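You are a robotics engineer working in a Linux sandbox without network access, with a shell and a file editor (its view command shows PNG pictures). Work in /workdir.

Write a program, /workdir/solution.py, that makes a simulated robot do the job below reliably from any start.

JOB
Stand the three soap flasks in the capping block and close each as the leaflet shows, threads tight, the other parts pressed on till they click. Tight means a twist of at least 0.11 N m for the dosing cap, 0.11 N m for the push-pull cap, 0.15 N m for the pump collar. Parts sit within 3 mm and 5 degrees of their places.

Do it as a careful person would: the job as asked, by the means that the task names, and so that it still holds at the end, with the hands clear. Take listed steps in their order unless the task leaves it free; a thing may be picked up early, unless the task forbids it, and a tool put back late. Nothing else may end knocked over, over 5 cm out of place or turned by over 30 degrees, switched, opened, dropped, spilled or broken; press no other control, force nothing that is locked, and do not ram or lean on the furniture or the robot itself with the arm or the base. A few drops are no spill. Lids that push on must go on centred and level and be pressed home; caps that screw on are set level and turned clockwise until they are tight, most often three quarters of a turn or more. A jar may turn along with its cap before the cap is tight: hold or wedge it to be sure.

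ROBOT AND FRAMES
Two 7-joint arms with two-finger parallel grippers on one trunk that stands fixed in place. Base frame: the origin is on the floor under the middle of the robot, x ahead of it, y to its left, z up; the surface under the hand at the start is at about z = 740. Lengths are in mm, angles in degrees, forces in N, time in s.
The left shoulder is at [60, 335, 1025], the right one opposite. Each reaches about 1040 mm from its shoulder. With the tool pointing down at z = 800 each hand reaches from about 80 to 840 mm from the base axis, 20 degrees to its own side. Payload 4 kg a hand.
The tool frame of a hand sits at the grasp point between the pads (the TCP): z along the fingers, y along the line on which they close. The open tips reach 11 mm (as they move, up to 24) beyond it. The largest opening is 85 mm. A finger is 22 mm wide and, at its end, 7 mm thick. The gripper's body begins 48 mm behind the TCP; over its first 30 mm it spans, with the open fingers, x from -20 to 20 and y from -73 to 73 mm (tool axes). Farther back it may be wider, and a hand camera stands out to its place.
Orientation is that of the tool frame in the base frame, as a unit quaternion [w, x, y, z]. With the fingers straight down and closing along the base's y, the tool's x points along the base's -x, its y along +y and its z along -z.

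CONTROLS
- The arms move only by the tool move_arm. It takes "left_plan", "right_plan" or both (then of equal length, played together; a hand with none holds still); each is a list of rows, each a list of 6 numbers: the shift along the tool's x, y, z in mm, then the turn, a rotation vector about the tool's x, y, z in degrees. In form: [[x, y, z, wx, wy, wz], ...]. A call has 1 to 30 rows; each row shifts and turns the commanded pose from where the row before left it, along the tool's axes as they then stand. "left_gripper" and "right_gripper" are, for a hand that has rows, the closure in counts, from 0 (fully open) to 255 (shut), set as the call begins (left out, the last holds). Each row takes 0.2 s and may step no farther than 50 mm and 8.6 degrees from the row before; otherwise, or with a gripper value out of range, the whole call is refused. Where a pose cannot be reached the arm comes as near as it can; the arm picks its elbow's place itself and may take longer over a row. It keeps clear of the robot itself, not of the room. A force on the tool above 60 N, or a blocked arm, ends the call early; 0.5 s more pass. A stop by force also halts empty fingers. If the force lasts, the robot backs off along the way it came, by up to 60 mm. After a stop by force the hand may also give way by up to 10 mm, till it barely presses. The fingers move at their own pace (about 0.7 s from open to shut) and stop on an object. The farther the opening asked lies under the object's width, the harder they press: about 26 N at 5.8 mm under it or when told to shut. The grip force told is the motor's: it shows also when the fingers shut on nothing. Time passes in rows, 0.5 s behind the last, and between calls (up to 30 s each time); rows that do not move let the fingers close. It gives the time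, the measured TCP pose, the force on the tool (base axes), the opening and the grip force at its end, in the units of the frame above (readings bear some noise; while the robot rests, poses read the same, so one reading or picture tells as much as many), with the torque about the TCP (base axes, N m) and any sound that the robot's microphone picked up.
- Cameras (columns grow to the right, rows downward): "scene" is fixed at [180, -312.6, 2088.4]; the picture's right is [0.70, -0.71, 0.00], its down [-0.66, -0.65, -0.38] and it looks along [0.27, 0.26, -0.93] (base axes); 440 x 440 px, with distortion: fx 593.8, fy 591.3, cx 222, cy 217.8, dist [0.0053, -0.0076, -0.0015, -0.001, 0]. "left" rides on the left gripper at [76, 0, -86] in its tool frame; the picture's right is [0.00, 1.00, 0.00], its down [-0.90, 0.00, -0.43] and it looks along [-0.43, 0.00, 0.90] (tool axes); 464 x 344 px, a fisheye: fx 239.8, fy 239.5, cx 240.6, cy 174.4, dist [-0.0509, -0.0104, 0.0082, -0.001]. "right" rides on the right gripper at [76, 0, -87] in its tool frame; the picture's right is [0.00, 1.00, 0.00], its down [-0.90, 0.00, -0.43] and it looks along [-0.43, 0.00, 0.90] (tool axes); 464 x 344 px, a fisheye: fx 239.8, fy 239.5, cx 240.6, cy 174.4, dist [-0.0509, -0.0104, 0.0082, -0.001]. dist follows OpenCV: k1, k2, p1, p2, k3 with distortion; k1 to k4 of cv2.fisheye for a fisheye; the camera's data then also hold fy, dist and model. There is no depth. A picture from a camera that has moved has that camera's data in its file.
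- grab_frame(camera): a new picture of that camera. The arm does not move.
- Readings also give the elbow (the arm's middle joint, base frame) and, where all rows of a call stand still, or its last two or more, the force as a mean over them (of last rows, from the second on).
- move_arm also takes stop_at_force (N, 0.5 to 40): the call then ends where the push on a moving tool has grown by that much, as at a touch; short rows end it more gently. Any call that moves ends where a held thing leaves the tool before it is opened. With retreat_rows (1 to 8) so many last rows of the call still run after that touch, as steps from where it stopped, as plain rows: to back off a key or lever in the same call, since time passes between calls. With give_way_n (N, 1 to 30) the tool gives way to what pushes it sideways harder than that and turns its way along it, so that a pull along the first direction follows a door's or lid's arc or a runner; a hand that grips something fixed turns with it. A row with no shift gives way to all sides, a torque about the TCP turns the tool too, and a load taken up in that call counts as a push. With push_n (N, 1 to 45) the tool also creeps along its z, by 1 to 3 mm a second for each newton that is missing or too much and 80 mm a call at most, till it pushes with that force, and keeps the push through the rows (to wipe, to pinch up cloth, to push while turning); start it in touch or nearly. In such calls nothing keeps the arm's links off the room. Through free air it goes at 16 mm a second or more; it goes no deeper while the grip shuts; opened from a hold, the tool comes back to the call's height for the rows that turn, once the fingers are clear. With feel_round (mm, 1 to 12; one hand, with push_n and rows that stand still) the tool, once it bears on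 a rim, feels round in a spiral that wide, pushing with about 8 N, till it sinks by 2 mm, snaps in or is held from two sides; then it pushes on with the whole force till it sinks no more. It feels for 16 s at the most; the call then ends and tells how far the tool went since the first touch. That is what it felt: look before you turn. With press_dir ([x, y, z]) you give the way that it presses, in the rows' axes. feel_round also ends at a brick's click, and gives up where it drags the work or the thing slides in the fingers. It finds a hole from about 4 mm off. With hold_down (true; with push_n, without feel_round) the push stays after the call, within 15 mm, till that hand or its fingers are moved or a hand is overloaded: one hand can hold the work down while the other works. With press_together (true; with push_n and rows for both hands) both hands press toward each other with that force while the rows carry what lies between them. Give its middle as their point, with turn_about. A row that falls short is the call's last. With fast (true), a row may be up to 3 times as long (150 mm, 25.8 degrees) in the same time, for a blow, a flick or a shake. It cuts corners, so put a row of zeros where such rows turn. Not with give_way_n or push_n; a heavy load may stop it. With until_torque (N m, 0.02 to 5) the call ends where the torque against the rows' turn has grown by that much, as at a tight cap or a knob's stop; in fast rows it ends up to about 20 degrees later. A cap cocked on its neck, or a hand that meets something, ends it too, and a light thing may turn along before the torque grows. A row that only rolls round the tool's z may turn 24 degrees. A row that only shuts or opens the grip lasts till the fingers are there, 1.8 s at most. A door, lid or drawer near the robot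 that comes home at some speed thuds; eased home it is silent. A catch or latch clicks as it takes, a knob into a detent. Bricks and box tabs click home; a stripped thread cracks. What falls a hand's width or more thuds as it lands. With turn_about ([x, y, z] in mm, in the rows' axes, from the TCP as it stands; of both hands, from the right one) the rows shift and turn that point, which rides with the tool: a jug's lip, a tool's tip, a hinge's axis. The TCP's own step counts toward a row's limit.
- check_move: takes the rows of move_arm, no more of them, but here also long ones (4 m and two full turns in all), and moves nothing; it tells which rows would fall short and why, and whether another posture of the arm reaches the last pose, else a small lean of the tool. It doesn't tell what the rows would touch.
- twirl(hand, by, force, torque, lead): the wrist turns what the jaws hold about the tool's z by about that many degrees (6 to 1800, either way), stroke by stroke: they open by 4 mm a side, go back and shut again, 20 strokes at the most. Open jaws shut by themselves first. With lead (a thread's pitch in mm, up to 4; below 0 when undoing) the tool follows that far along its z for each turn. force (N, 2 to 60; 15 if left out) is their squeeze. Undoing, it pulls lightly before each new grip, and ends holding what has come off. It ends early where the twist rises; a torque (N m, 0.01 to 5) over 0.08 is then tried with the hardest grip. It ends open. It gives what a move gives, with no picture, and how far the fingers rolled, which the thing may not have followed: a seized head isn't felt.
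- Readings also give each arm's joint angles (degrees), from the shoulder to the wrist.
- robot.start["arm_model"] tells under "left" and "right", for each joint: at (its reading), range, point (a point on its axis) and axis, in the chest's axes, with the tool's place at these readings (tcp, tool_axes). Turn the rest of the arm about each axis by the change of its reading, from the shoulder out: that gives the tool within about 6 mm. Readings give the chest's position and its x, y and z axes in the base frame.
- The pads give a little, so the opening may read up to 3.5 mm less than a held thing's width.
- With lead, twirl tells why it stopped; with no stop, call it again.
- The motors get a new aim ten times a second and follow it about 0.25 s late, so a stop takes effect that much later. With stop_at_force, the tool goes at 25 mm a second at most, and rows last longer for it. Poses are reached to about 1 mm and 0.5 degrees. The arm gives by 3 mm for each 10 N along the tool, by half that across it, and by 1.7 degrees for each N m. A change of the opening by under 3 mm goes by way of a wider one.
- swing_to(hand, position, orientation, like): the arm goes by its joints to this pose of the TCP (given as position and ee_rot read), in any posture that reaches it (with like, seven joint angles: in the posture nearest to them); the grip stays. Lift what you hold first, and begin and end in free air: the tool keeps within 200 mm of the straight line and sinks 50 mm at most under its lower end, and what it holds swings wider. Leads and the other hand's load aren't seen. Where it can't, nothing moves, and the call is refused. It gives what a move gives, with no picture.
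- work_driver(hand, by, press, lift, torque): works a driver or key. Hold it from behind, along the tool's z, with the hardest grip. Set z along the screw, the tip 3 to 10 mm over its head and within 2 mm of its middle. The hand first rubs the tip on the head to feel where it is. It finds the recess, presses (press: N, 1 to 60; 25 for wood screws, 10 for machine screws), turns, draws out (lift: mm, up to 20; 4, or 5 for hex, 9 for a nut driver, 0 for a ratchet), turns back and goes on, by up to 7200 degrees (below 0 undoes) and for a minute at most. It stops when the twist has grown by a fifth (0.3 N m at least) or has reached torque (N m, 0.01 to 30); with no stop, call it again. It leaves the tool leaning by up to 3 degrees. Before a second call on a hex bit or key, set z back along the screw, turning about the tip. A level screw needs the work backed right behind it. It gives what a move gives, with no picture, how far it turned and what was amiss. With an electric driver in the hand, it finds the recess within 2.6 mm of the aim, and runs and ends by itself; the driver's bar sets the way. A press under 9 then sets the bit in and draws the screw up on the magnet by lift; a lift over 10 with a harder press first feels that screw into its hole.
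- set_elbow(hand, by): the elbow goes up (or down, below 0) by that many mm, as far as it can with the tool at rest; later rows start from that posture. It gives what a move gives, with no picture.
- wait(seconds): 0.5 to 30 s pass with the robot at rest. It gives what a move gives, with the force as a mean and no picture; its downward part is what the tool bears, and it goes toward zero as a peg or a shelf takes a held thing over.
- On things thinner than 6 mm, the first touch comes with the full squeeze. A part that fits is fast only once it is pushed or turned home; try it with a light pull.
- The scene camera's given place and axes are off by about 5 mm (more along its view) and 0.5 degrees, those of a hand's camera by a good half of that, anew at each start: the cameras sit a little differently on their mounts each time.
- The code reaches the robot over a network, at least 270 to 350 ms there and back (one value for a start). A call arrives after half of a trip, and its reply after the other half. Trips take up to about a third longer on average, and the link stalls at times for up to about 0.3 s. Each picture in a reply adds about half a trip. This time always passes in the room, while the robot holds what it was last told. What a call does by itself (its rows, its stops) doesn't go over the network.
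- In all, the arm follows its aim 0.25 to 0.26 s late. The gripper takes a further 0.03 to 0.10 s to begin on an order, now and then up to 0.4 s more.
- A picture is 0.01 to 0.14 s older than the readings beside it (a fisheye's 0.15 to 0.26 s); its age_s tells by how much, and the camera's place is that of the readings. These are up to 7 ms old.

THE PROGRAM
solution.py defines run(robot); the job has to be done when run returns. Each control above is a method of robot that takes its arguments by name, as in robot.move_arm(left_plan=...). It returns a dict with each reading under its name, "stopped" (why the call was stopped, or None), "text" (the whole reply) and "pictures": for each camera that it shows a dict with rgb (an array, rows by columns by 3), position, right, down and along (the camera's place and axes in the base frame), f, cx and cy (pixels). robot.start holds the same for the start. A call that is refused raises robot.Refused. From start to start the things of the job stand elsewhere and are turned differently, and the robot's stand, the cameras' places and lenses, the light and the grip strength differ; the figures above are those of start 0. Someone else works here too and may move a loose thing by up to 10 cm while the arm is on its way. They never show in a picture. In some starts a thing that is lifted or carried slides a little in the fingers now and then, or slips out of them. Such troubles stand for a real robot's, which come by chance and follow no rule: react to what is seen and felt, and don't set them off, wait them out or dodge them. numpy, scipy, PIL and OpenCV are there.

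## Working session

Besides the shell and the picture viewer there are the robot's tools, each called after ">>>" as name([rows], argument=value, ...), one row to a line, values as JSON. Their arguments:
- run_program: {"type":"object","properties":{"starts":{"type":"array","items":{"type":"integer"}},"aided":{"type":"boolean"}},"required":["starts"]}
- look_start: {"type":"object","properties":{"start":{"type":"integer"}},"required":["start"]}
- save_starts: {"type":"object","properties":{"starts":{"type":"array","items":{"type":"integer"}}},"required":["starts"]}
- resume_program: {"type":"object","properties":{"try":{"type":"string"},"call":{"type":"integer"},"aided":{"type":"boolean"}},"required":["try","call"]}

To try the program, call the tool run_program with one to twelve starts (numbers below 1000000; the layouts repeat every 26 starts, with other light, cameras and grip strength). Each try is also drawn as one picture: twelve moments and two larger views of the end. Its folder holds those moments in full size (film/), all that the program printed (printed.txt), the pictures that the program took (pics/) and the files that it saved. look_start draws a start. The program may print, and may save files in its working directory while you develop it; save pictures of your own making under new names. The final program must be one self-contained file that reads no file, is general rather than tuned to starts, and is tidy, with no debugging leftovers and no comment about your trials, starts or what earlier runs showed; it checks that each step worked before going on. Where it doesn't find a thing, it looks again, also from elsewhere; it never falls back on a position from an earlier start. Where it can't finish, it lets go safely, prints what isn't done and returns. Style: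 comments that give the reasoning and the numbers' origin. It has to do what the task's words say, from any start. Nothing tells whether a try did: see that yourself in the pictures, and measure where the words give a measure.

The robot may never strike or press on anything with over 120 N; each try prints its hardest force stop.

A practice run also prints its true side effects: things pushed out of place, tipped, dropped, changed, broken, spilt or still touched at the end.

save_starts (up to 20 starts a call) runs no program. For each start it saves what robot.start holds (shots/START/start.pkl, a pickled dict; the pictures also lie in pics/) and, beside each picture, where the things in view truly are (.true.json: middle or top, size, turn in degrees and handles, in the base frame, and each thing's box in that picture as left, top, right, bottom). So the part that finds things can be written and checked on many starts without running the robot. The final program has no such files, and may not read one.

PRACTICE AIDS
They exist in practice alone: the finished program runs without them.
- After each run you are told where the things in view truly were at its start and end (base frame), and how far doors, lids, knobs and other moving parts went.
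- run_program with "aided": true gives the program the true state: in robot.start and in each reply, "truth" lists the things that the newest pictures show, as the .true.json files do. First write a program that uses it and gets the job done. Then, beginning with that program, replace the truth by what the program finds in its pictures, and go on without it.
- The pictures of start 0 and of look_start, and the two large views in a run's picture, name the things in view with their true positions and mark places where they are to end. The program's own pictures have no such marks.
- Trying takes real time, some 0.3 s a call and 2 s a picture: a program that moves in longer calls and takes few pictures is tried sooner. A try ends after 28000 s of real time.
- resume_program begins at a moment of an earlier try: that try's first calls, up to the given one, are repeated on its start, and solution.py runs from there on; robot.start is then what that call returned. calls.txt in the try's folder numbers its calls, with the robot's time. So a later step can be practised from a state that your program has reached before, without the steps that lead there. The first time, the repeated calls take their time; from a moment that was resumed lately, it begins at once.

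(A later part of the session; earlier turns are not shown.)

```bash
cd /workdir; cat src/c_vision.py
```

```text
# ---------------------------------------------------------------- pictures

def tip_reach(opening):
    """How far the fingertips stand beyond the TCP; the linkage draws them back as it opens."""
    return float(np.interp(opening, [18, 32, 45, 58, 72, 85], [24, 23.3, 22, 19.7, 16.2, 11]))


def finger_boxes(opening):
    """Pad, backing and knuckle of both fingers, as (low, high) corners in the tool frame."""
    w, tip = opening / 2, tip_reach(opening)
    right = [((-11, w, tip - 38), (11, w + 7.5, tip)),
             ((-11, w, tip - 40), (11, w + 13, tip - 7)),
             ((-15, w, tip - 58), (15, w + 30, tip - 38))]
    return right + [((a[0], -b[1], a[2]), (b[0], -a[1], b[2])) for a, b in right]


# Hue, its tolerance and the saturation at the rim of each plastic, once the bench is balanced to grey.
COLOURS = {'blue': (216, 16, 0.14), 'green': (125, 13, 0.13), 'pink': (334, 19, 0.12),
           'orange': (21, 7, 0.50), 'red': (357, 9, 0.40), 'yellow': (47, 8, 0.48),
           'navy': (220, 18, 0.30), 'mint': (146, 11, 0.20), 'wood': (32, 9, 0.25)}


class Camera:
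    """A hand's camera: its lens, its colour cast and the correction of its mounting."""

    def __init__(self, picture):
        self.focal = np.array([picture['f'], picture['fy']])
        self.centre = np.array([picture['cx'], picture['cy']])
        self.dist = np.array(picture['dist'], float)
        self.cast = np.ones(3)
        self.mount = np.zeros(6)  # shift and turn in the camera's own axes
        rows, columns = picture['rgb'].shape[:2]
        uv = (np.dstack(np.meshgrid(np.arange(columns), np.arange(rows))) - self.centre) / self.focal
        radius = np.linalg.norm(uv, axis=2)
        angles = np.linspace(0, 1.5, 300)
        off_axis = np.interp(radius, self.bent(angles), angles)
        self.rays = np.dstack([unit(uv) * np.sin(off_axis)[..., None], np.cos(off_axis)])
        self.lit = radius < 1.0  # the fisheye's corners are black

    def bent(self, angle):
        return angle * np.polyval(np.r_[self.dist[::-1], 1], angle ** 2)

    def pixels(self, local):
        angle = np.minimum(np.arctan2(np.hypot(local[..., 0], local[..., 1]), local[..., 2]), 1.4)
        return self.centre + self.focal * unit(local[..., :2]) * self.bent(angle)[..., None]


class View:
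    """One picture of a hand's camera, with the pose and the opening that the hand had."""

    def __init__(self, camera, picture, hand_p, hand_R, opening):
        self.camera, self.rgb = camera, picture['rgb'].astype(np.float32)
        self.given_p = np.array(picture['position'], float)
        self.given_R = np.c_[picture['right'], picture['down'], picture['along']]
        self.hand_p, self.hand_R, self.opening = hand_p, hand_R, opening
        self.maps = {}
        self.clear = camera.lit & ~self.gripper_mask()

    def pose(self, mount=None):
        mount = self.camera.mount if mount is None else mount
        return self.given_p + self.given_R @ mount[:3], self.given_R @ turn(mount[3:])

    def pixels(self, X):
        p, R = self.pose()
        return self.camera.pixels((X - p) @ R)

    def gripper_mask(self):
        # 1.5 mm of margin for the mounting error; the linkage runs from the knuckles to the palm.
        boxes = [corners(np.subtract(a, 1.5), np.add(b, 1.5)) for a, b in finger_boxes(self.opening)]
        w, z = self.opening / 2, tip_reach(self.opening) - 42
        for side in (1, -1):
            knuckle, root = corners((-21, w - 8, z - 10), (21, w + 32, z)), corners((-21, 0, -85), (21, 76, -62))
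            boxes.append(np.vstack([knuckle, root]) * [1, side, 1])
        boxes.append(corners((-38, -40, -105), (38, 40, -68)))
        mask = np.zeros(self.rgb.shape[:2], np.uint8)
        for box in boxes:
            # Midpoints too, since the fisheye bends straight edges.
            points = ((box[:, None] + box[None]) / 2).reshape(-1, 3) @ self.hand_R.T + self.hand_p
            cv2.fillConvexPoly(mask, cv2.convexHull(self.pixels(points).round().astype(np.int32)), 1)
        return mask > 0

    def covered_by(self, leaflet):
        """The pixels that show the leaflet, whose drawings have the parts' own colours."""
        if 'leaflet' not in self.maps:
            eye, R = self.pose()
            eye, rays = (eye - leaflet.p) @ leaflet.R, self.camera.rays @ (R.T @ leaflet.R)
            reach = -(eye @ SHEET) / np.minimum(rays @ SHEET, -1e-6)
            hit = eye + rays * reach[..., None]
            self.maps['leaflet'] = (np.abs(hit[..., 1]) < 212) & (hit[..., 2] > 0) & (hit[..., 2] < 268)
        return self.maps['leaflet']

    def taken_by(self, things):
        """The pixels that show one of these things."""
        mask = np.zeros(self.rgb.shape[:2], np.uint8)
        for piece in (thing.at(piece) for thing in things for piece in thing.shape.pieces):
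            cv2.fillConvexPoly(mask, cv2.convexHull(self.pixels(piece).round().astype(np.int32)), 1)
        return cv2.dilate(mask, np.ones((3, 3))) > 0

    def sample(self, image, X):
        """The image's values where the points X appear, and whether they are in plain sight."""
        u, v = np.moveaxis(self.pixels(X).round().astype(int), -1, 0)
        rows, columns = self.clear.shape
        inside = (u >= 0) & (u < columns) & (v >= 0) & (v < rows)
        u, v = np.clip(u, 0, columns - 1), np.clip(v, 0, rows - 1)
        return image[v, u], inside & self.clear[v, u]

    def likeness(self, colour):
        """For each pixel, from 0 to 1: how much it looks like that colour."""
        if 'hsv' not in self.maps:
            self.maps['hsv'] = cv2.split(cv2.cvtColor(self.rgb / self.camera.cast.astype(np.float32), cv2.COLOR_RGB2HSV))
        if colour not in self.maps:
            hue, saturation, value = self.maps['hsv']
            if colour in COLOURS:
                middle, tolerance, rim = COLOURS[colour]
                like = ramp(180 - np.abs(np.abs(hue - middle) - 180), 1.3 * tolerance, 0.7 * tolerance)
                like *= ramp(saturation, rim - 0.1, rim + 0.1) * ramp(value, 15, 30)
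            elif colour == 'block':
                like = ramp(saturation, 0.15, 0.35)
            elif colour == 'bore':
                like = ramp(value / (cv2.morphologyEx(value, cv2.MORPH_CLOSE, np.ones((31, 31))) + 1), 0.7, 0.4)
            elif colour == 'paper':
                level, ok = self.sample(value, bench_plane(TABLE)[10:-30:3, 35:-30:3])
                # Sunlit bench and walls are bright too, but only the leaflet has thin dark lines all over.
                paper = cv2.morphologyEx(value, cv2.MORPH_CLOSE, np.ones((7, 7))) + 1
                like = ramp(paper / np.median(level[ok]), 1.0, 1.25) * ramp(saturation, 0.35, 0.25)
                lines = cv2.blur(ramp(1 - value / paper, 0.1, 0.2) * like * self.clear, (41, 41))
                like *= ramp(lines, 0.01, 0.03)
            elif colour == 'black':
                # Black and white are told against their surroundings, as the arm's shadow halves the brightness.
                ratio = value / self.surroundings(value)
                like = ramp(ratio, 0.75, 0.45) * ramp(saturation * ratio, 0.3, 0.2)
            else:
                white = value * (1 - saturation)
                level = np.minimum(self.surroundings(value), 1.2 * self.surroundings(white))
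                like = ramp(white / level, 1.1, 1.35) * ramp(saturation, 0.25, 0.12)
            self.maps[colour] = like.astype(np.float32)
        return self.maps[colour]

    def surroundings(self, value):
        small = np.where(self.clear, value, np.median(value[self.clear]))[::4, ::4]
        small = cv2.medianBlur(np.clip(small, 1, 255).astype(np.uint8), 21)
        return cv2.resize(small, value.shape[::-1]).astype(np.float32)


BENCH_X, BENCH_Y, CELL = np.arange(280, 1080, 4.0), np.arange(-600, 680, 4.0), 4.0


def bench_plane(z):
    return np.stack(np.broadcast_arrays(BENCH_X[:, None], BENCH_Y[None], z), -1).astype(float)


def balance(camera, views):
    """The bench is grey and fills most of the survey, so its median colour is the camera's cast."""
    seen = [view.sample(view.rgb, bench_plane(TABLE)[10:-30:3, 35:-30:3]) for view in views]
    colours = np.vstack([rgb[ok] for rgb, ok in seen]) + 1
    camera.cast = np.median(colours / colours.mean(1, keepdims=True), 0)


def vote(views, colour, z, leaflet=None, screens=()):
    """Map of the bench at height z: the share of the views that show the colour there, where nothing hides it."""
    plane = bench_plane(z)
    total, count = 0.0, 0.5
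    for view in views:
        like, ok = view.sample(view.likeness(colour), plane)
        if leaflet is not None:
            ok &= ~view.sample(view.covered_by(leaflet) | view.taken_by(screens), plane)[0]
        total, count = total + like * ok, count + ok
    return (total / count).astype(np.float32)


def peaks(score, count, apart):
    score, found = score.copy(), []
    for _ in range(count):
        i, j = np.unravel_index(np.argmax(score), score.shape)
        found.append((float(score[i, j]), np.array([BENCH_X[i], BENCH_Y[j]])))
        cv2.circle(score, (int(j), int(i)), int(apart / CELL), -9, -1)
    return found


def slab_score(votes, half_x, half_y, yaw, shift=0.0, behind=True, border=16):
    """Mean vote within a turned rectangle less the mean vote in a border round it."""
    n = int((np.hypot(half_x + abs(shift), half_y) + border) / CELL) + 1
    grid = np.stack(np.broadcast_arrays(*np.ogrid[-n:n + 1, -n:n + 1], 0), -1) * CELL @ yawed(yaw)
    outside = np.maximum(np.abs(grid[..., 0] - shift) - half_x, np.abs(grid[..., 1]) - half_y)
    inner, outer = outside <= 0, (outside > 0) & (outside <= border)
    if not behind:
        outer &= grid[..., 0] < shift + half_x
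    return cv2.filter2D(votes, -1, inner / inner.sum() - outer / outer.sum(), borderType=cv2.BORDER_CONSTANT)


class Outline:
    """The pixels of one view that lie near a thing's outline, in mm on a plane through the thing."""

    def __init__(self, view, thing, softness, others=()):
        camera = view.camera
        self.view, (self.eye, R) = view, view.pose()
        colour, self.pieces = thing.appearance(thing.middle - self.eye)
        points = thing.at(np.vstack(self.pieces))
        sight = points.mean(0) - self.eye
        self.range, along = np.linalg.norm(sight), unit(sight)
        across = unit(np.cross(R[:, 1], along))
        self.axes = np.c_[across, np.cross(along, across), along]
        self.pixel = self.range / camera.focal[0]
        self.soft = max(softness, 0.7 * self.pixel)
        self.usable = False
        if np.min(unit(points - self.eye) @ along) < 0.3 or along @ R[:, 2] < 0.45:
            return
        uv = view.pixels(np.vstack([points, (points + points[::-1]) / 2]))
        margin = 5 * self.soft / self.pixel + 0.1 * np.ptp(uv, axis=0).max()
        low, high = np.maximum(uv.min(0) - margin, 0).astype(int), np.maximum(uv.max(0) + margin, 0).astype(int)
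        stride = int(1 + np.sqrt(np.prod(high - low) / 8000))
        window = np.s_[low[1]:high[1]:stride, low[0]:high[0]:stride]
        clear, like = view.clear[window], view.likeness(colour)[window]
        if colour in COLOURS:  # where glare has burnt the colour out, a pixel tells nothing
            clear = clear & ((view.rgb[window].max(2) < 240) | (like > 0.5))
        rays, like = camera.rays[window][clear] @ R.T, like[clear]
        self.xy = self.flat(rays)
        distance = self.distance(thing)
        band = np.flatnonzero(np.abs(distance) < 4 * self.soft)
        if len(band) > 500:
            band = band[np.linspace(0, len(band) - 1, 500).astype(int)]
        steps, extent = np.arange(self.range - 4, 40, -5.0)[:70], np.abs(self.xy[band]).max(initial=0) * 1.4
        for other in others:
            near = steps[other.distance(self.eye + along * steps[:, None]) < extent]
            if len(near) and len(band):
                band = band[other.distance(self.eye + rays[band] * near[:, None, None]).min(0) > 1.5]
        self.xy, self.like, distance = self.xy[band], like[band], distance[band]
        if len(band) < 25:
            return
        # Only an outline that is seen on at least half of its round tells where the thing is.
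        sectors = (np.arctan2(self.xy[:, 1], self.xy[:, 0]) * 6 / np.pi // 1)[distance > 0]
        self.share = len(set(sectors)) / 12
        self.usable = self.share >= 0.5 and np.sum(distance < 0) > 8

    def flat(self, directions):
        local = directions @ self.axes
        return local[:, :2] * (self.range / np.maximum(local[:, 2:], 1e-3))

    def distance(self, thing):
        """Signed distance of the pixels from the thing's silhouette."""
        nearest = np.inf
        for piece in self.pieces:
            points = self.flat(thing.at(piece) - self.eye)
            hull = points[cv2.convexHull(points.astype(np.float32), returnPoints=False)[:, 0]]
            normals = unit(np.roll(hull, -1, 0) - hull)[:, ::-1] * [1, -1]
            nearest = np.minimum(nearest, (normals @ self.xy.T - np.sum(normals * hull, 1)[:, None]).max(0))
        return nearest

    def residual(self, thing, grown=0.0):
        cover = 0.5 - 0.5 * np.tanh((self.distance(thing) - grown * self.pixel) / (2 * self.soft))
        # This weight makes one view worth about a third of a pixel, on the scale of the priors.
        return (cover - self.like) * np.sqrt(500 * self.share / len(cover))

    def match(self, thing):
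        """The colour's share just inside the outline less its share just outside."""
        distance = self.distance(thing)
        inside, outside = distance < -0.5 * self.soft, distance > 0.5 * self.soft
        return self.like[inside].mean() - self.like[outside].mean() if inside.any() and outside.any() else 0.0


def fit(thing, views, spread, others=(), softness=(2.0, 0.0), floor=None):
    """Move the thing till its outline agrees with the views.

    spread: how far it may plausibly shift along and turn about the base's axes; 0 holds it fast.
    floor: the height that it has to rest on.
    """
    spread = np.array(spread, float)
    free = np.flatnonzero(spread)

    def placed(x):
        change = np.zeros(6)
        change[free] = x[:-1]
        return thing.nudged(change) if floor is None else thing.nudged(change).resting(floor)

    # The last unknown is how much blur and the colour threshold swell the outline, in pixels.
    x, scale, outlines = np.zeros(len(free) + 1), np.r_[spread[free], 0.3], []
    for soft in softness:
        outlines = [o for o in (Outline(view, placed(x), soft, others) for view in views) if o.usable]
        if not outlines:
            return thing.moved()

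        def residual(x):
            guess = placed(x)
            return np.concatenate([o.residual(guess, x[-1]) for o in outlines] + [x / scale])

        for _ in range(8):
            r = residual(x)
            J = np.stack([(residual(x + step) - r) / 0.1 for step in 0.1 * np.eye(len(x))], 1)
            step = -np.linalg.solve(J.T @ J, J.T @ r)
            x = x + step * min(1, 8 / (np.abs(step).max() + 1e-9))
            if np.abs(step).max() < 0.05 + 0.1 * soft:
                break
    return judged(placed(x), views, others)


def judged(thing, views, others=(), soft=1.2):
    """The thing with its match filled in. The shapes are true to about a millimetre, hence the softness."""
    outlines = [o for o in (Outline(view, thing, soft, others) for view in views) if o.usable]
    thing.match = float(sum(o.match(thing) * o.share for o in outlines) / (sum(o.share for o in outlines) + 0.1))
    return thing


def calibrate(things, views, softness, others=(), spread=(10, 10, 0, 0, 0, 10)):
    """Correct the cameras' mountings, and the things' places with them, till all views agree."""
    cameras = list({id(view.camera): view.camera for view in views}.values())
    size = 6 * (len(cameras) + len(things))
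    # The mountings are off by about 3 mm and 0.3 degrees, says the task.
    scale = np.r_[np.tile([3, 3, 3, 0.4, 0.4, 0.4], len(cameras)), np.tile(np.maximum(spread, 1e-3), len(things))]
    for soft in softness:
        H, g = np.diag(scale ** -2.0), np.zeros(size)
        g[:6 * len(cameras)] = np.concatenate([camera.mount for camera in cameras])
        g /= scale ** 2
        for i, thing in enumerate(things):
            screens = [other for other in others if other is not thing and other.name != 'board'
                       and other.distance(thing.middle) < 150]
            for view in views:
                outline = Outline(view, thing, soft, screens)
                if not outline.usable:
                    continue
                r = outline.residual(thing)
                J = np.stack([outline.residual(thing.nudged(step)) - r for step in 0.1 * np.eye(6)], 1) / 0.1
                swell = (outline.residual(thing, 0.1) - r) / 0.1
                swell /= np.sqrt(swell @ swell + 1)
                J, r = J - np.outer(swell, swell @ J), r - swell * (swell @ r)
                # A camera that shifts or turns sees what it would see if the thing moved the other way.
                eye, R = view.pose()
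                link, j, k = np.zeros((6, size)), 6 * cameras.index(view.camera), 6 * (len(cameras) + i)
                link[:3, j:j + 3] = link[3:, j + 3:j + 6] = -R
                link[:3, j + 3:j + 6] = np.radians(np.cross(thing.middle - eye, R.T).T)
                link[:, k:k + 6] = np.eye(6)
                weight = (0.02 + max(outline.match(thing), 0)) ** 2
                H += weight * link.T @ (J.T @ J) @ link
                g += weight * link.T @ (J.T @ r)
        step = -np.linalg.solve(H, g).reshape(-1, 6)
        for camera, change in zip(cameras, step):
            camera.mount = camera.mount + change
        for thing, change in zip(things, step[len(cameras):]):
            better = thing.nudged(change)
            thing.p, thing.R = better.p, better.R
```

```bash
cd /workdir; cat src/d_scene.py
```

```text
# ---------------------------------------------------------------- finding the things

# From the block, which is bolted to the bench, to the walls on both sides and behind it and to the bench's front edge.
SIDE_WALL, BACK_WALL, FRONT_EDGE = 600, 480, 390
SHIFTING, TURNING, LEANING = (15, 15, 0, 0, 0, 0), (15, 15, 0, 0, 0, 30), (5, 5, 0, 12, 12, 20)  # spreads for fit
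# How a thing rests on its side, as (tilt, turn about its axis); this follows from its profile.
LYING = {'insert': ((109, 0), (73, 0)), 'push-pull cap': ((90, 0), (119, 0)), 'pump': ((83, 0),),
         'pump head': ((73, 73), (73, -73)), **dict.fromkeys(FLASKS, ((90, 90), (90, 0))), **dict.fromkeys(CUPS, ((90, 0),))}
# A thing matches its outline by 0.5 to 0.9, in deep shade by 0.3; a place without it by less than that.
SEEN, FOUND = 0.35, 0.25


def best_of(things):
    return max(things, key=lambda thing: thing.match)


def nearest(views, thing, count=6):
    """The closest of the views that have the thing in sight."""
    seeing = [view for view in views if view.sample(view.clear, thing.middle)[1]]
    return sorted(seeing, key=lambda view: np.linalg.norm(view.given_p - thing.middle))[:count]


class Scene:
    """What is known of the bench: every thing's last seen pose."""

    def __init__(self):
        self.things = {}
        self.pockets = {}  # flask name -> offset of its pocket along the block
        self.mounted = []  # names of the things that are on their seats
        self.set_down = set()  # names of the things that are known only from where the hand let them go
        self.ruled_out = []  # lost things, posed where a close look did not show them

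    def __getitem__(self, name):
        return self.things[name]

    def __setitem__(self, name, thing):
        self.things[name] = thing

    def others(self, *names):
        return [thing for name, thing in self.things.items() if name not in names]

    def screens(self, thing):
        """Things near enough to hide a part of this one. The board only ever lies under it."""
        return [other for other in self.others(thing.name, 'board') if other.distance(thing.middle) < 150]

    def floor(self, xy):
        """Height of what a small thing would stand on at this place."""
        heights = np.arange(TABLE + 40, TABLE, -0.5)
        column = np.c_[np.tile(xy[:2], (len(heights), 1)), heights]
        solid = np.min([self[name].distance(column) for name in ('block', 'board')], 0) <= 0
        return heights[solid].max() if solid.any() else TABLE

    def floors(self, spot, radius):
        """The heights of all that lies within the radius round the spot."""
        return sorted({self.floor(spot + yawed(a) @ [r, 0, 0]) for r, a in [(0, 0), *product([radius], range(0, 360, 45))]})

    def top_under(self, thing):
        """Height of the highest thing that this one is in or over."""
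        column = np.linspace(np.r_[thing.middle[:2], TABLE], thing.middle, 30)
        return max([TABLE] + [other.top for other in self.others(thing.name, 'leaflet')
                              if other.distance(column).min() < thing.shape.radius])

    def wall_distance(self, X):
        x, y, _ = self['block'].p
        return np.minimum(SIDE_WALL - np.abs(X[..., 1] - y), BACK_WALL - (X[..., 0] - x))

    def copy(self, *without):
        scene = Scene()
        scene.things = {thing.name: thing for thing in self.others(*without)}
        scene.pockets, scene.mounted = self.pockets, list(self.mounted)
        return scene

    def loose(self):
        return [self[name] for name in FLASKS + PARTS if name in self.things and name not in self.mounted]

    def seat(self, name):
        """The pose in which the thing is to end."""
        block = self['block']
        if name in FLASKS:
            return Thing(name, block.at([0, self.pockets[name], POCKET_FLOOR]), block.R @ yawed(90))
        flask, _, _, home = SEATS[name]
        return Thing(name, self[flask].p + UP * home, block.R @ yawed(180))

    @property
    def next(self):
        return next((name for name in ORDER if name not in self.mounted), None)

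    def on_seat(self, name):
        """Whether the thing is on its seat, if perhaps not yet pressed or screwed down."""
        off = self[name].p - self.seat(name).p
        return name == self.next and self[name].tilt < 4 and np.hypot(*off[:2]) < 4 and -3 < off[2] < 13

    def over_seat(self, name):
        """Whether the part is on top of its flask, however askew."""
        return name in SEATS and np.linalg.norm(self[name].middle - self.seat(name).middle) < 25 and self[name].top > TABLE + 120

    def entry(self, name):
        """How far over its seat the thing has to be to clear all that is under it."""
        seat = self.seat(name)
        under = [self[other] for other in self.stack(seat)[1:]] + [self['block']]
        return max(thing.p[2] + thing.shape.height for thing in under) - seat.p[2]

    def stack(self, thing):
        """Names of the thing and of all that is mounted on the same axis."""
        return [thing.name] + [name for name in self.mounted if np.linalg.norm((self[name].p - thing.p)[:2]) < 20]

    def gap(self, X, radius, skip=()):
        """The least distance between these spheres and the room or the things, but for those to skip."""
        # Heights are known well and fingers have to come close to the bench, so those gaps count fourfold.
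        under = X[:, 2] - radius
        gaps = [4 * (under.min() - TABLE), np.min(self.wall_distance(X) - radius) - 8]
        for thing in self.others(*skip):
            x, y, z = thing.middle
            size = thing.shape.radius + thing.shape.height / 2 + 35
            near = np.flatnonzero(under < z + (size if thing.R[2, 2] < 0.99 else thing.shape.height / 2 + 35))
            near = near[np.hypot(X[near, 0] - x, X[near, 1] - y) < size + radius[near]]
            if len(near):
                gap = np.min(thing.distance(X[near]) - radius[near])
                gaps.append(4 * gap if thing.name == 'board' else gap - 10 * (thing.name == 'leaflet'))
        return min(gaps)

    def aimed(self, views, thing):
        """A pump head that stands, turned to where the views show its spout. Any other thing comes back as it is.

        The spout adds too little to the outline, so it is sought as a white line between darker flanks.
        """
        if thing.name != 'pump head' or thing.lies:
            return thing
        yaws = np.arange(-180, 180, 3)
        lines = np.array([[[r, y, 19.5] for r in range(17, 31, 2)] for y in (0, -6.5, 6.5)])
        X = thing.at([lines @ yawed(yaw).T for yaw in yaws])
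        total, count = 0.0, 0.3
        for view in views:
            like, ok = view.sample(view.likeness('white'), X)
            ok = np.all(ok & ~view.sample(view.covered_by(self['leaflet']), X)[0], 1)
            total, count = total + np.mean((like[:, 0] - like[:, 1:].max(1)) * ok, 1), count + ok.mean(1)
        ridge = sum(np.roll(total / count, shift) for shift in (-1, 0, 1)) / 3
        # A spout scores about 0.7, the stem or a pale neighbour 0.25 at most.
        return thing.moved(R=thing.R @ yawed(yaws[np.argmax(ridge)])) if ridge.max() > SEEN else thing

    def track(self, name, views):
        """The thing as these views show it near its last pose, or None if it is not there."""
        was = self[name]
        # How a round thing is turned does not show while it stands, nor in a single view how a flask is.
        shows_turn = was.tilt > 4 or name == 'pump head' or (name in FLASKS and len(views) > 1)
        now = fit(self.aimed(views, was), views, TURNING if shows_turn else SHIFTING, self.screens(was), (3, 1.5, 0))
        near = np.linalg.norm(now.middle - was.middle) < 7 and np.linalg.norm(turn_vector(now.R @ was.R.T)) < 20
        return now if now.match > SEEN and near else None

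    def vanished(self, view):
        """The loose things whose places lie near and in plain sight, yet show nothing of them."""
        outlines = [(thing, Outline(view, thing, 2, self.others(thing.name, 'board'))) for thing in self.loose()
                    if np.linalg.norm(thing.middle - view.given_p) < 450]
        return [thing for thing, outline in outlines if outline.usable and outline.share > 0.7 and outline.match(thing) < 0.05]

    def find_slab(self, views, name, votes):
        half_x, half_y, _ = SHAPES[name].bounds[1]
        _, xy, yaw = max((peaks(slab_score(votes, half_x, half_y, yaw), 1, 0)[0] + (yaw,) for yaw in range(-90, 90, 6)),
                         key=lambda found: found[0])
        return fit(Thing(name, [*xy, TABLE], yawed(yaw)), views, TURNING, softness=(4, 2))

    def find_block(self, views):
        """The block, turned so that its labels face along its own -x, and the label of each pocket."""
        block = self.find_slab(views, 'block', vote(views, 'block', TABLE + 20))
        readings = []
        for side in (block, block.moved(R=block.R @ yawed(180))):
            facing = [view for view in views if (view.pose()[0] - side.p) @ side.R[:, 0] < -80]
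            score = np.zeros((3, 3))
            for view in facing:
                for i, name in enumerate(FLASKS):
                    for j in range(3):
                        patch = side.at([[-34, (j - 1) * PITCH + y, z] for y in (-15, -5, 5, 15) for z in (14, 18, 22)])
                        like, ok = view.sample(view.likeness(SHAPES[name].colour), patch)
                        score[i, j] += np.mean(like * ok)
            order = max(permutations(range(3)), key=lambda order: score[range(3), order].sum())
            readings.append((score[range(3), order].sum(), side, order))
        strength, side, order = max(readings, key=lambda reading: reading[0])
        side.match = block.match if strength > 1 else 0.0
        self.pockets = {name: (j - 1) * PITCH for name, j in zip(FLASKS, order)}
        return side

    def find_board(self, views):
        """The board is nearly square; the black tube and ring on it tell how it is turned."""
        votes = vote(views, 'wood', TABLE + 8) * (self['block'].distance(bench_plane(TABLE + 8)) > 20)
        board = self.find_slab(views, 'board', votes.astype(np.float32))

        def blackness(guess):
            tube = guess.at(np.array(ON_BOARD['tube']) + np.outer([10, 30, 50, 70], UP))
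            return sum(np.sum(np.multiply(*view.sample(view.likeness('black'), tube))) for view in views)

        board = max((board.moved(R=board.R @ yawed(a)) for a in (0, 90, 180, 270)), key=blackness)
        return fit(board, views, TURNING, softness=(2, 0))

    def find_leaflet(self, views):
        """A bright sheet that rises from the bench, with bare bench before its foot."""
        votes = vote(views, 'paper', TABLE + 10)
        _, xy, yaw = max((peaks(slab_score(votes, 30, 210, yaw, shift=40, behind=False), 1, 0)[0] + (yaw,)
                          for yaw in range(-24, 25, 4)), key=lambda found: found[0])
        return fit(Thing('leaflet', [*xy, TABLE], yawed(yaw)), views, TURNING, softness=(6, 3))

    def spots(self, views, name):
        """The places where the views agree best on a patch of the thing's colour and size."""
        shape = SHAPES[name]
        z, size = TABLE + 5 + 0.6 * min(shape.height, 40), 2.5 if name in FLASKS else 1
        tall = [other for other in self.others(name) if other.name in (*FLASKS, 'pump')]
        votes, plane = vote(views, shape.colour, z, self['leaflet'], tall), bench_plane(z)
        score = cv2.GaussianBlur(votes, (0, 0), 1.3 * size) - cv2.GaussianBlur(votes, (0, 0), 6 * size)
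        # The walls, and the floor beyond the bench, may have any colour.
        score[(self.wall_distance(plane) < 12) | (plane[..., 0] < self['block'].p[0] - FRONT_EDGE + 30)] = -1
        for other in self.others(name, 'board') + self.ruled_out:
            # The black ring and tube look like the collar and the block's labels like the flasks: a wide berth for those.
            alike = other.shape.colour == shape.colour or (other.name == 'block' and name in FLASKS)
            score[other.distance(plane - UP * 10 * (other.name == 'ring')) < (10 if alike else 4)] = -1
        found = peaks(score, 3, 25 * size)
        return [np.r_[xy, z] for strength, xy in found if strength >= 0.4 * found[0][0]] or [np.r_[found[0][1], z]]

    def best_fit(self, views, name, spot, attitudes):
        """The best fit that starts from one of the attitudes, resting on anything that lies under the spot."""
        guesses = [Thing(name, 2 * spot - Thing(name, spot, R).heart, R).resting(floor)
                   for floor in self.floors(spot, SHAPES[name].girth) for R in attitudes]
        views, screens = nearest(views, guesses[0]), self.screens(guesses[0])
        # Fitting is slow, so distant views, which cannot tell much anyway, get only the most promising guesses.
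        if len(guesses) > 3 and np.linalg.norm(views[0].given_p - spot) > 260:
            guesses = sorted((judged(guess, views[:3], screens, 3) for guess in guesses), key=lambda guess: guess.match)[-3:]
        rough = best_of([fit(guess, views, TURNING, screens, (3, 1.5)) for guess in guesses])
        return fit(self.aimed(views, rough), views, TURNING, screens, (1.5, 0))

    def standing(self, views, name, spot):
        thing = self.best_fit(views, name, spot, [self['block'].R])  # square to the block, so that a grasp can be too
        if name in FLASKS:
            thing = self.best_fit(views, name, thing.heart, [yawed(yaw) for yaw in range(0, 180, 30)])
        return thing

    def fallen(self, views, name, spot):
        """The best fit on its side or on its head. A cup's outline does not tell its ends apart."""
        yaws = range(0, 180 if name in CUPS else 360, 30)
        attitudes = [yawed(yaw) @ turn([0, tilt, 0]) @ yawed(roll) for yaw in yaws for tilt, roll in LYING[name]]
        fits = [self.best_fit(views, name, spot, attitudes)]
        if name not in PARTS:  # a long thing fits passably end for end too, and a fit cannot turn that far
            fits.append(self.best_fit(views, name, fits[0].heart, [yawed(180) @ fits[0].R]))
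        if name in ('insert', 'dust cover', 'pump head'):  # these look different on their heads
            fits.append(self.best_fit(views, name, spot, [DOWN]))
        return best_of(fits)

    def settle(self, views, name, spots):
        """The thing's pose at the best of these spots. Standing is likelier, so lying has to fit clearly better."""
        if name == 'pump':
            return best_of([self.fallen(views, name, spot) for spot in spots])
        upright, spot = max(((self.standing(views, name, spot), spot) for spot in spots), key=lambda pair: pair[0].match)
        fallen = self.fallen(views, name, upright.heart if name in PARTS else spots[0])
        return fallen if fallen.match > upright.match + 0.06 else upright

    def find(self, views, name):
        """The thing's likeliest pose anywhere on the bench."""
        if name == 'pump':
            holder = Thing(name, self['tube'].p + 3 * UP)
            if judged(holder, nearest(views, holder), self.screens(holder), 2).match > 0.15:
                holder.match = 1.0  # its place is known from the board, so a faint sight of it is enough
                return holder
        return self.settle(views, name, self.spots(views, name))

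    def survey(self, views):
        self['block'] = self.find_block(views)
        self['leaflet'] = self.find_leaflet(views)
        self.set_board(self.find_board(views))
        for name in FLASKS + PARTS:
            self[name] = best_of([self.standing(views, name, spot) for spot in self.spots(views, name)])
        marks = [thing for thing in self.others('leaflet', *ON_BOARD) if thing.match > 0.2]
        calibrate(marks, views, (2.5, 1.5, 0), self.others())
        self.set_board(self['board'])
        for name in ORDER:
            self[name] = self.find(views, name)
        marks = [thing for thing in self.others('leaflet', 'pump', *ON_BOARD) if thing.tilt < 1]
        calibrate(marks, views, (0, 0), self.others())
        self.set_board(self['board'])

    def refresh(self, views, suspect):
        """Check every loose thing and find those anew that are gone, and the suspect. Returns their names."""
        names = [name for name in ORDER if name not in self.mounted]
        gone = [name for name in names if name == suspect or not self.track(name, nearest(views, self[name]))]
        for name in gone:
            del self.things[name]
        for name in gone:
            self[name] = self.find(views, name)
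        if self.next in gone:  # it may have fallen on to its seat
            seat = self.seat(self.next)
            seat = fit(self.aimed(views, seat), nearest(views, seat), (0, 0, 4, 0, 0, 30), self.screens(seat))
            if seat.match > max(self[self.next].match, SEEN):
                self[self.next] = seat
        self.set_down -= set(names)
        return gone

    def may_lean(self, thing):
        """Whether it is at a neighbour, or at a step that is low enough to prop it up."""
        reach = thing.shape.girth + 1
        return (np.any(np.diff(self.floors(thing.middle, reach)) < 2 * reach)
                or any(other.distance(thing.middle) < reach for other in self.others(thing.name, 'board', 'block')))

    def doubtful(self, thing):
        """Whether distant views are not enough to tell how the thing rests."""
        return thing.tilt > 1 or (thing.name != 'pump' and (thing.match < 0.5 or self.may_lean(thing)))

    def refine(self, name, views):
        """Tell from close views how the thing rests."""
        if self.over_seat(name):
            self[name] = self.perched(views, name)
            return
        thing = self.settle(views, name, [self[name].heart])
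        if self.may_lean(thing):
            floor = self.floors(thing.middle, thing.shape.girth + 1)[0]
            leaning = fit(thing, views, LEANING, self.screens(thing), (3, 1.5, 0), floor)
            if leaning.match > thing.match + 0.03 and angle_between(leaning.R[:, 2], thing.R[:, 2]) > 6:
                thing = leaning
        self[name] = self.right_way_round(views, thing) if name in CUPS else thing

    def perched(self, views, name):
        """The pose of a part on top of its flask: level, unless it fits clearly better askew."""
        seat = self.seat(name)
        screens = self.screens(seat)
        level = fit(self.aimed(views, seat.moved(seat.p + 3 * UP)), views, (2, 2, 6, 0, 0, 30), screens, (3, 1.5, 0))
        sides = [yawed(angle)[:, 0] for angle in range(0, 360, 30)]
        guesses = [level.nudged(np.r_[tilt * (side + 0.5 * UP) / 6, tilt * np.cross(UP, side)]) for side in sides for tilt in (20, 45)]
        guesses = sorted((judged(guess, views, screens, 2) for guess in guesses), key=lambda guess: guess.match)[-4:]
        askew = best_of([fit(guess, views, (8, 8, 8, 20, 20, 20), screens, (2, 1, 0)) for guess in guesses])
        return askew if askew.match > level.match + 0.06 and askew.tilt > 10 else level

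    def right_way_round(self, views, cup):
        """The cup with its axis running from its open end to its closed one."""
        inner, outer, limit = CUPS[cup.name]
        hollow = 0.0  # evidence that the end taken for the closed one is the open one
        for view in views:
            facing = unit(view.given_p - cup.middle) @ cup.R[:, 2]
            face = cup.at(rings(*[(cup.shape.height * (facing > 0), r) for r in np.linspace(inner, outer, 8)]))
            rgb, ok = view.sample(view.rgb / view.camera.cast + 8, face)  # the 8 keeps dark grain from counting
            lines = np.linspace(face[-24:], view.given_p, 40)[1:]
            if abs(facing) > 0.4 and ok.all() and all(other.distance(lines).min() > 0 for other in self.screens(cup)):
                low, high = np.percentile(np.log([rgb.max(1), rgb.min(1) / rgb.max(1)]), [10, 90], axis=1)
                hollow += np.sign(facing) * np.log(np.sum(high - low) / limit + 0.01)
        flipped = cup.nudged(np.r_[0, 0, 0, 180 * cup.R[:, 0]])
        flipped.match = cup.match
        return flipped if hollow > 0 else cup

    def set_board(self, board):
        self['board'] = board
        for name, place in ON_BOARD.items():
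            self[name] = Thing(name, board.at(place))
```

```bash
cd /workdir; cat src/e_arm.py
```

```text
# ---------------------------------------------------------------- the arms

class Trouble(Exception):
    """A step did not go as planned."""

    weight = 1  # how much of the patience for that step this uses up


class Impasse(Trouble):
    """Trying again is less likely to help, or not without risk."""

    weight = 3


def surface(low, high, spacing):
    """Points spread over the faces of a box."""
    grid = np.meshgrid(*[np.linspace(a, b, int(np.ceil((b - a) / spacing)) + 1) for a, b in zip(low, high)])
    X = np.stack(grid, -1).reshape(-1, 3)
    return X[box_distance(X, low, high) > -0.01]


# Motor, linkage, connector, camera and sensor module in the tool frame, from the task and from pictures.
PALM = np.vstack([rings(*[(z, 38) for z in range(-165, -84, 16)])] + [surface(low, high, 12) for low, high in (
    ((-20, -73, -85), (20, 73, -45)), ((-55, -20, -123), (-38, 20, -85)),
    ((38, -16, -118), (98, 16, -85)), ((35, -47, -175), (80, 47, -135)))])
UPPER_ARM, FOREARM, HAND = 420.8, 314.4, 309.7  # shoulder to elbow to wrist to TCP, from the arm model
FARTHEST = 720  # shoulder to wrist; this leaves the elbow bent by 23 degrees, clear of the stretched pose
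TRUNK = 220  # the wrist stays this far ahead of the trunk's axis
MIDDLE = 50  # the robot's stand varies, so the middle of the bench is taken to lie at this y
NEAREST_WALL = 500  # taken for the side walls till the block is found: the robot stands up to 100 mm off the middle
SAG = 12  # allowance for a held thing that has slid down in the fingers unnoticed
CAMERA = np.array([76.0, 0.0, -86.0])
STILL = [0.0] * 6


@lru_cache(None)
def finger_points(opening):
    return np.vstack([surface(low, high, 5.5) for low, high in finger_boxes(opening)])


def euler(R):
    """The angles about z, y and z that make up R."""
    return np.degrees([np.arctan2(R[1, 2], R[0, 2]), np.arccos(np.clip(R[2, 2], -1, 1)), np.arctan2(R[2, 1], -R[2, 0])])


def hand_for(held, thing):
    """Pose of the hand that puts the held thing, given in the tool frame, where `thing` is."""
    R = thing.R @ held.R.T
    return thing.p - R @ held.p, R


class Posture:
    def __init__(self, q, elbow, p, R):
        self.q, self.elbow, self.p, self.R = q, elbow, p, R
        self.wrist = p - HAND * R[:, 2]

    def spheres(self, opening, held=None):
        """Centres and radii that cover the forearm, the hand and what it holds."""
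        links = np.vstack([np.linspace(self.elbow, self.wrist, 7), np.linspace(self.wrist, self.p - 170 * self.R[:, 2], 4)])
        parts = [(finger_points(round(opening)), 0), (PALM, 6)]  # the palm's boxes are rough, hence their margin
        if held is not None:
            low, high = held.shape.bounds
            X = held.at(surface(low * [1, 1, 0], high, 12))
            parts += [(X, 0), (X - SAG * self.R[2], 0)]
        return (np.vstack([X @ self.R.T + self.p for X, _ in parts] + [links]),
                np.concatenate([np.full(len(X), radius) for X, radius in parts + [(links, 58)]]))


class Arm:
    """One arm: its kinematics, its readings, its moves and its camera."""

    def __init__(self, robot, name):
        self.robot, self.name, self.side = robot, name, 1 if name == 'left' else -1
        model, chest = robot.start['arm_model'][name], np.array(robot.start['chest position'])
        self.zero, self.limits = np.array(model['at']), np.array(model['range'])
        self.pivots, self.axes = chest + model['point'], unit(np.array(model['axis']))
        self.tcp, self.tool_axes = chest + model['tcp'], np.array(model['tool_axes']).T
        self.shoulder = np.r_[self.pivots[0, :2], self.pivots[1, 2]]
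        self.park = np.array([400.0, MIDDLE + 400 * self.side, 1070.0])  # beside the work, over the leaflet's height
        self.camera = None
        self.held = None  # the thing between the fingers, in the tool frame
        self.parked = False
        self.clicked = False  # whether a catch was heard to take since this was last reset
        self.shunned = []  # joint angles at which, or on the way to which, something went wrong
        self.read(robot.start)
        self.aim = self.p, self.R  # the commanded pose, from which rows count

    def chain(self, q):
        """Tool pose, and a point on each joint's axis and that axis, at the joint angles q."""
        R, shift, points, axes = EYE, np.zeros(3), [], []
        for pivot, axis, angle in zip(self.pivots, self.axes, q - self.zero):
            points.append(R @ pivot + shift)
            axes.append(R @ axis)
            R = R @ turn(axis * angle)
            shift = points[-1] - R @ pivot
        return R @ self.tcp + shift, R @ self.tool_axes, np.array(points), np.array(axes)

    def posture_at(self, q):
        p, R, points, _ = self.chain(q)
        return Posture(q, points[3], p, R)

    def posture_for(self, p, R, wall=NEAREST_WALL):
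        """An elbow-up posture that reaches the pose, or None. wall: how far out the wall on this arm's side is."""
        wrist = p - HAND * R[:, 2]
        line = wrist - self.shoulder
        span = np.linalg.norm(line)
        if not 280 < span < FARTHEST or wrist[0] < TRUNK:
            return None
        line /= span
        bend = np.degrees(np.arccos((span ** 2 - UPPER_ARM ** 2 - FOREARM ** 2) / (2 * UPPER_ARM * FOREARM)))
        rise = np.arccos((span ** 2 + UPPER_ARM ** 2 - FOREARM ** 2) / (2 * span * UPPER_ARM))
        up = unit(UP - line[2] * line)
        for swivel in (10, 25, -5, 40, -20):
            out = turn(line * self.side * swivel) @ up
            upper, hinge = np.cos(rise) * line + np.sin(rise) * out, np.cross(out, line)
            elbow, frame = self.shoulder + UPPER_ARM * upper, np.array([np.cross(hinge, upper), hinge, upper]).T
            q = np.r_[euler(frame), bend, euler((frame @ turn([0, bend, 0])).T @ R * [-1, -1, 1])]
            q *= [-self.side, 1, self.side, 1, self.side, 1, self.side]
            if abs(q[4]) > 100:  # the wrist bends the other way instead of twisting so far
                q[4:] = wrap(q[4:] * [1, -1, 1] + [180, 0, 180])
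            # Shoulder and wrist stay well off their straight poses, where the joints next to them would spin.
            if (self.side * elbow[1] < wall - 90 and q[1] > 6 and abs(q[5]) > 15 and abs(q[2]) < 100
                    and np.all(q > self.limits[:, 0] + 6) and np.all(q < self.limits[:, 1] - 6)):
                return Posture(q, elbow, p, R)
        return None

    def exact(self, posture):
        """The joint angles corrected for the small offsets between the links, which posture_for leaves out."""
        q = posture.q
        for _ in range(3):
            p, R, points, axes = self.chain(q)
            J = np.vstack([np.cross(axes, p - points).T, HAND * axes.T])
            error = np.r_[posture.p - p, HAND * np.radians(turn_vector(posture.R @ R.T))]
            q = q + np.degrees(J.T @ np.linalg.solve(J @ J.T + 4 * np.eye(6), error))
        return q

    def read(self, reply):
        self.p, self.q, self.force, self.torque = (
            np.array(reply[f'{self.name}_{key}'], float) for key in ('position', 'joint angles', 'contact_force', 'wrist_torque'))
        self.R = Rotation.from_quat(np.roll(reply[f'{self.name}_ee_rot'], -1)).as_matrix()
        self.opening = reply[f'{self.name}_gripper_width']
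        self.stopped = reply['stopped']
        self.clicked |= 'snap' in str(reply.get('heard', ''))

    def call(self, control, **arguments):
        """Every move goes through here, so that a held thing is missed as soon as it slips."""
        opening = self.opening
        self.read(getattr(self.robot, control)(**arguments))
        self.parked = False
        if self.stopped:
            self.aim = self.p, self.R
        if self.held is None:
            return
        # The thinnest thing is gripped at 14 mm, so fingers that are nearly shut are empty.
        if self.opening < 3 or 'left the tool' in str(self.stopped):
            name, self.held = self.held.name, None
            raise Trouble(f'the {name} slipped out of the fingers')
        if abs(self.opening - opening) > 3:
            # Assume the worst, that it hangs by its very top.
            slide = self.load().top - (self.p + tip_reach(self.opening) * self.R[:, 2])[2]
            self.held = self.held.moved(self.held.p - max(slide - 4, 0) * self.R[2])
            raise Trouble(f'the {self.held.name} slid so far that the fingers hold it by another part')

    def swing(self, posture, halvings=2):
        """Go by the joints; this ends more exactly than rows do. A refused swing is tried in two halves."""
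        aim, self.aim, q = self.aim, (posture.p, posture.R), self.exact(posture)
        try:
            self.call('swing_to', hand=self.name, position=posture.p.tolist(), like=q.tolist(),
                      orientation=np.roll(Rotation.from_matrix(posture.R).as_quat(), 1).tolist())
        except self.robot.Refused as refusal:
            self.aim = aim
            if not halvings:
                raise Trouble(f'the robot refused a swing ({refusal})')
            self.swing(self.posture_at((self.q + q) / 2), halvings - 1)
            self.swing(posture, halvings - 1)
        if self.stopped or np.linalg.norm(self.force) > 15:
            self.aim = self.p, self.R
            raise Impasse('the hand has run into something')

    def follow(self, poses, **options):
        """Go through the poses, one row each. Tells whether a guard ended the move early."""
        for first in range(0, len(poses), 30):
            rows = []
            for p, R in poses[first:first + 30]:
                rows.append(np.r_[(p - self.aim[0]) @ self.aim[1], turn_vector(self.aim[1].T @ R)].tolist())
                self.aim = p, R
            self.call('move_arm', **{f'{self.name}_plan': rows}, **options)
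            if self.stopped:
                return True
        return False

    def slide(self, *points, step=20.0, **options):
        """Go straight from point to point without turning."""
        poses = [self.aim]
        for p in points:
            count = int(np.linalg.norm(p - poses[-1][0]) / step) + 1
            poses += [(x, self.aim[1]) for x in np.linspace(poses[-1][0], p, count + 1)[1:]]
        return self.follow(poses[1:], **options)

    def rise(self, height):
        self.slide(self.aim[0] + UP * height)

    def set_opening(self, opening):
        counts = np.interp(opening, [0, 18, 31.9, 58.4, 85], [255, 200, 160, 80, 0])  # measured on the gripper
        self.call('move_arm', **{f'{self.name}_plan': [STILL], f'{self.name}_gripper': int(round(counts))})

    def bear_down(self, depth, force):
        """Go down by up to that depth, till the force has grown by that much; the harder the push, the slower.

        It is all one call of at most 30 rows, since the growth counts from the start of a call.
        """
        return self.slide(self.aim[0] - UP * depth, step=max(2 if force < 10 else 1.2, depth / 29), stop_at_force=force)

    def weigh(self):
        """What the hand bears. A single reading scatters by 0.5 N, so this is the mean over a second."""
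        return -self.robot.wait(seconds=1)[f'{self.name}_mean force'][2]

    def release(self, opening):
        self.held = None
        self.set_opening(opening)

    def load(self):
        """The held thing in the base frame."""
        return self.held.moved(self.p + self.R @ self.held.p, self.R @ self.held.R)

    def felt_at(self, height):
        """The held thing's base has been felt to be at this height, which tells how far it has slid."""
        self.held = self.held.moved(self.held.p + (height - self.load().p[2]) * self.R[2])

    def look(self):
        picture = self.robot.grab_frame(camera=self.name)['pictures'][self.name]
        self.camera = self.camera or Camera(picture)
        return View(self.camera, picture, self.p, self.R, self.opening)
```

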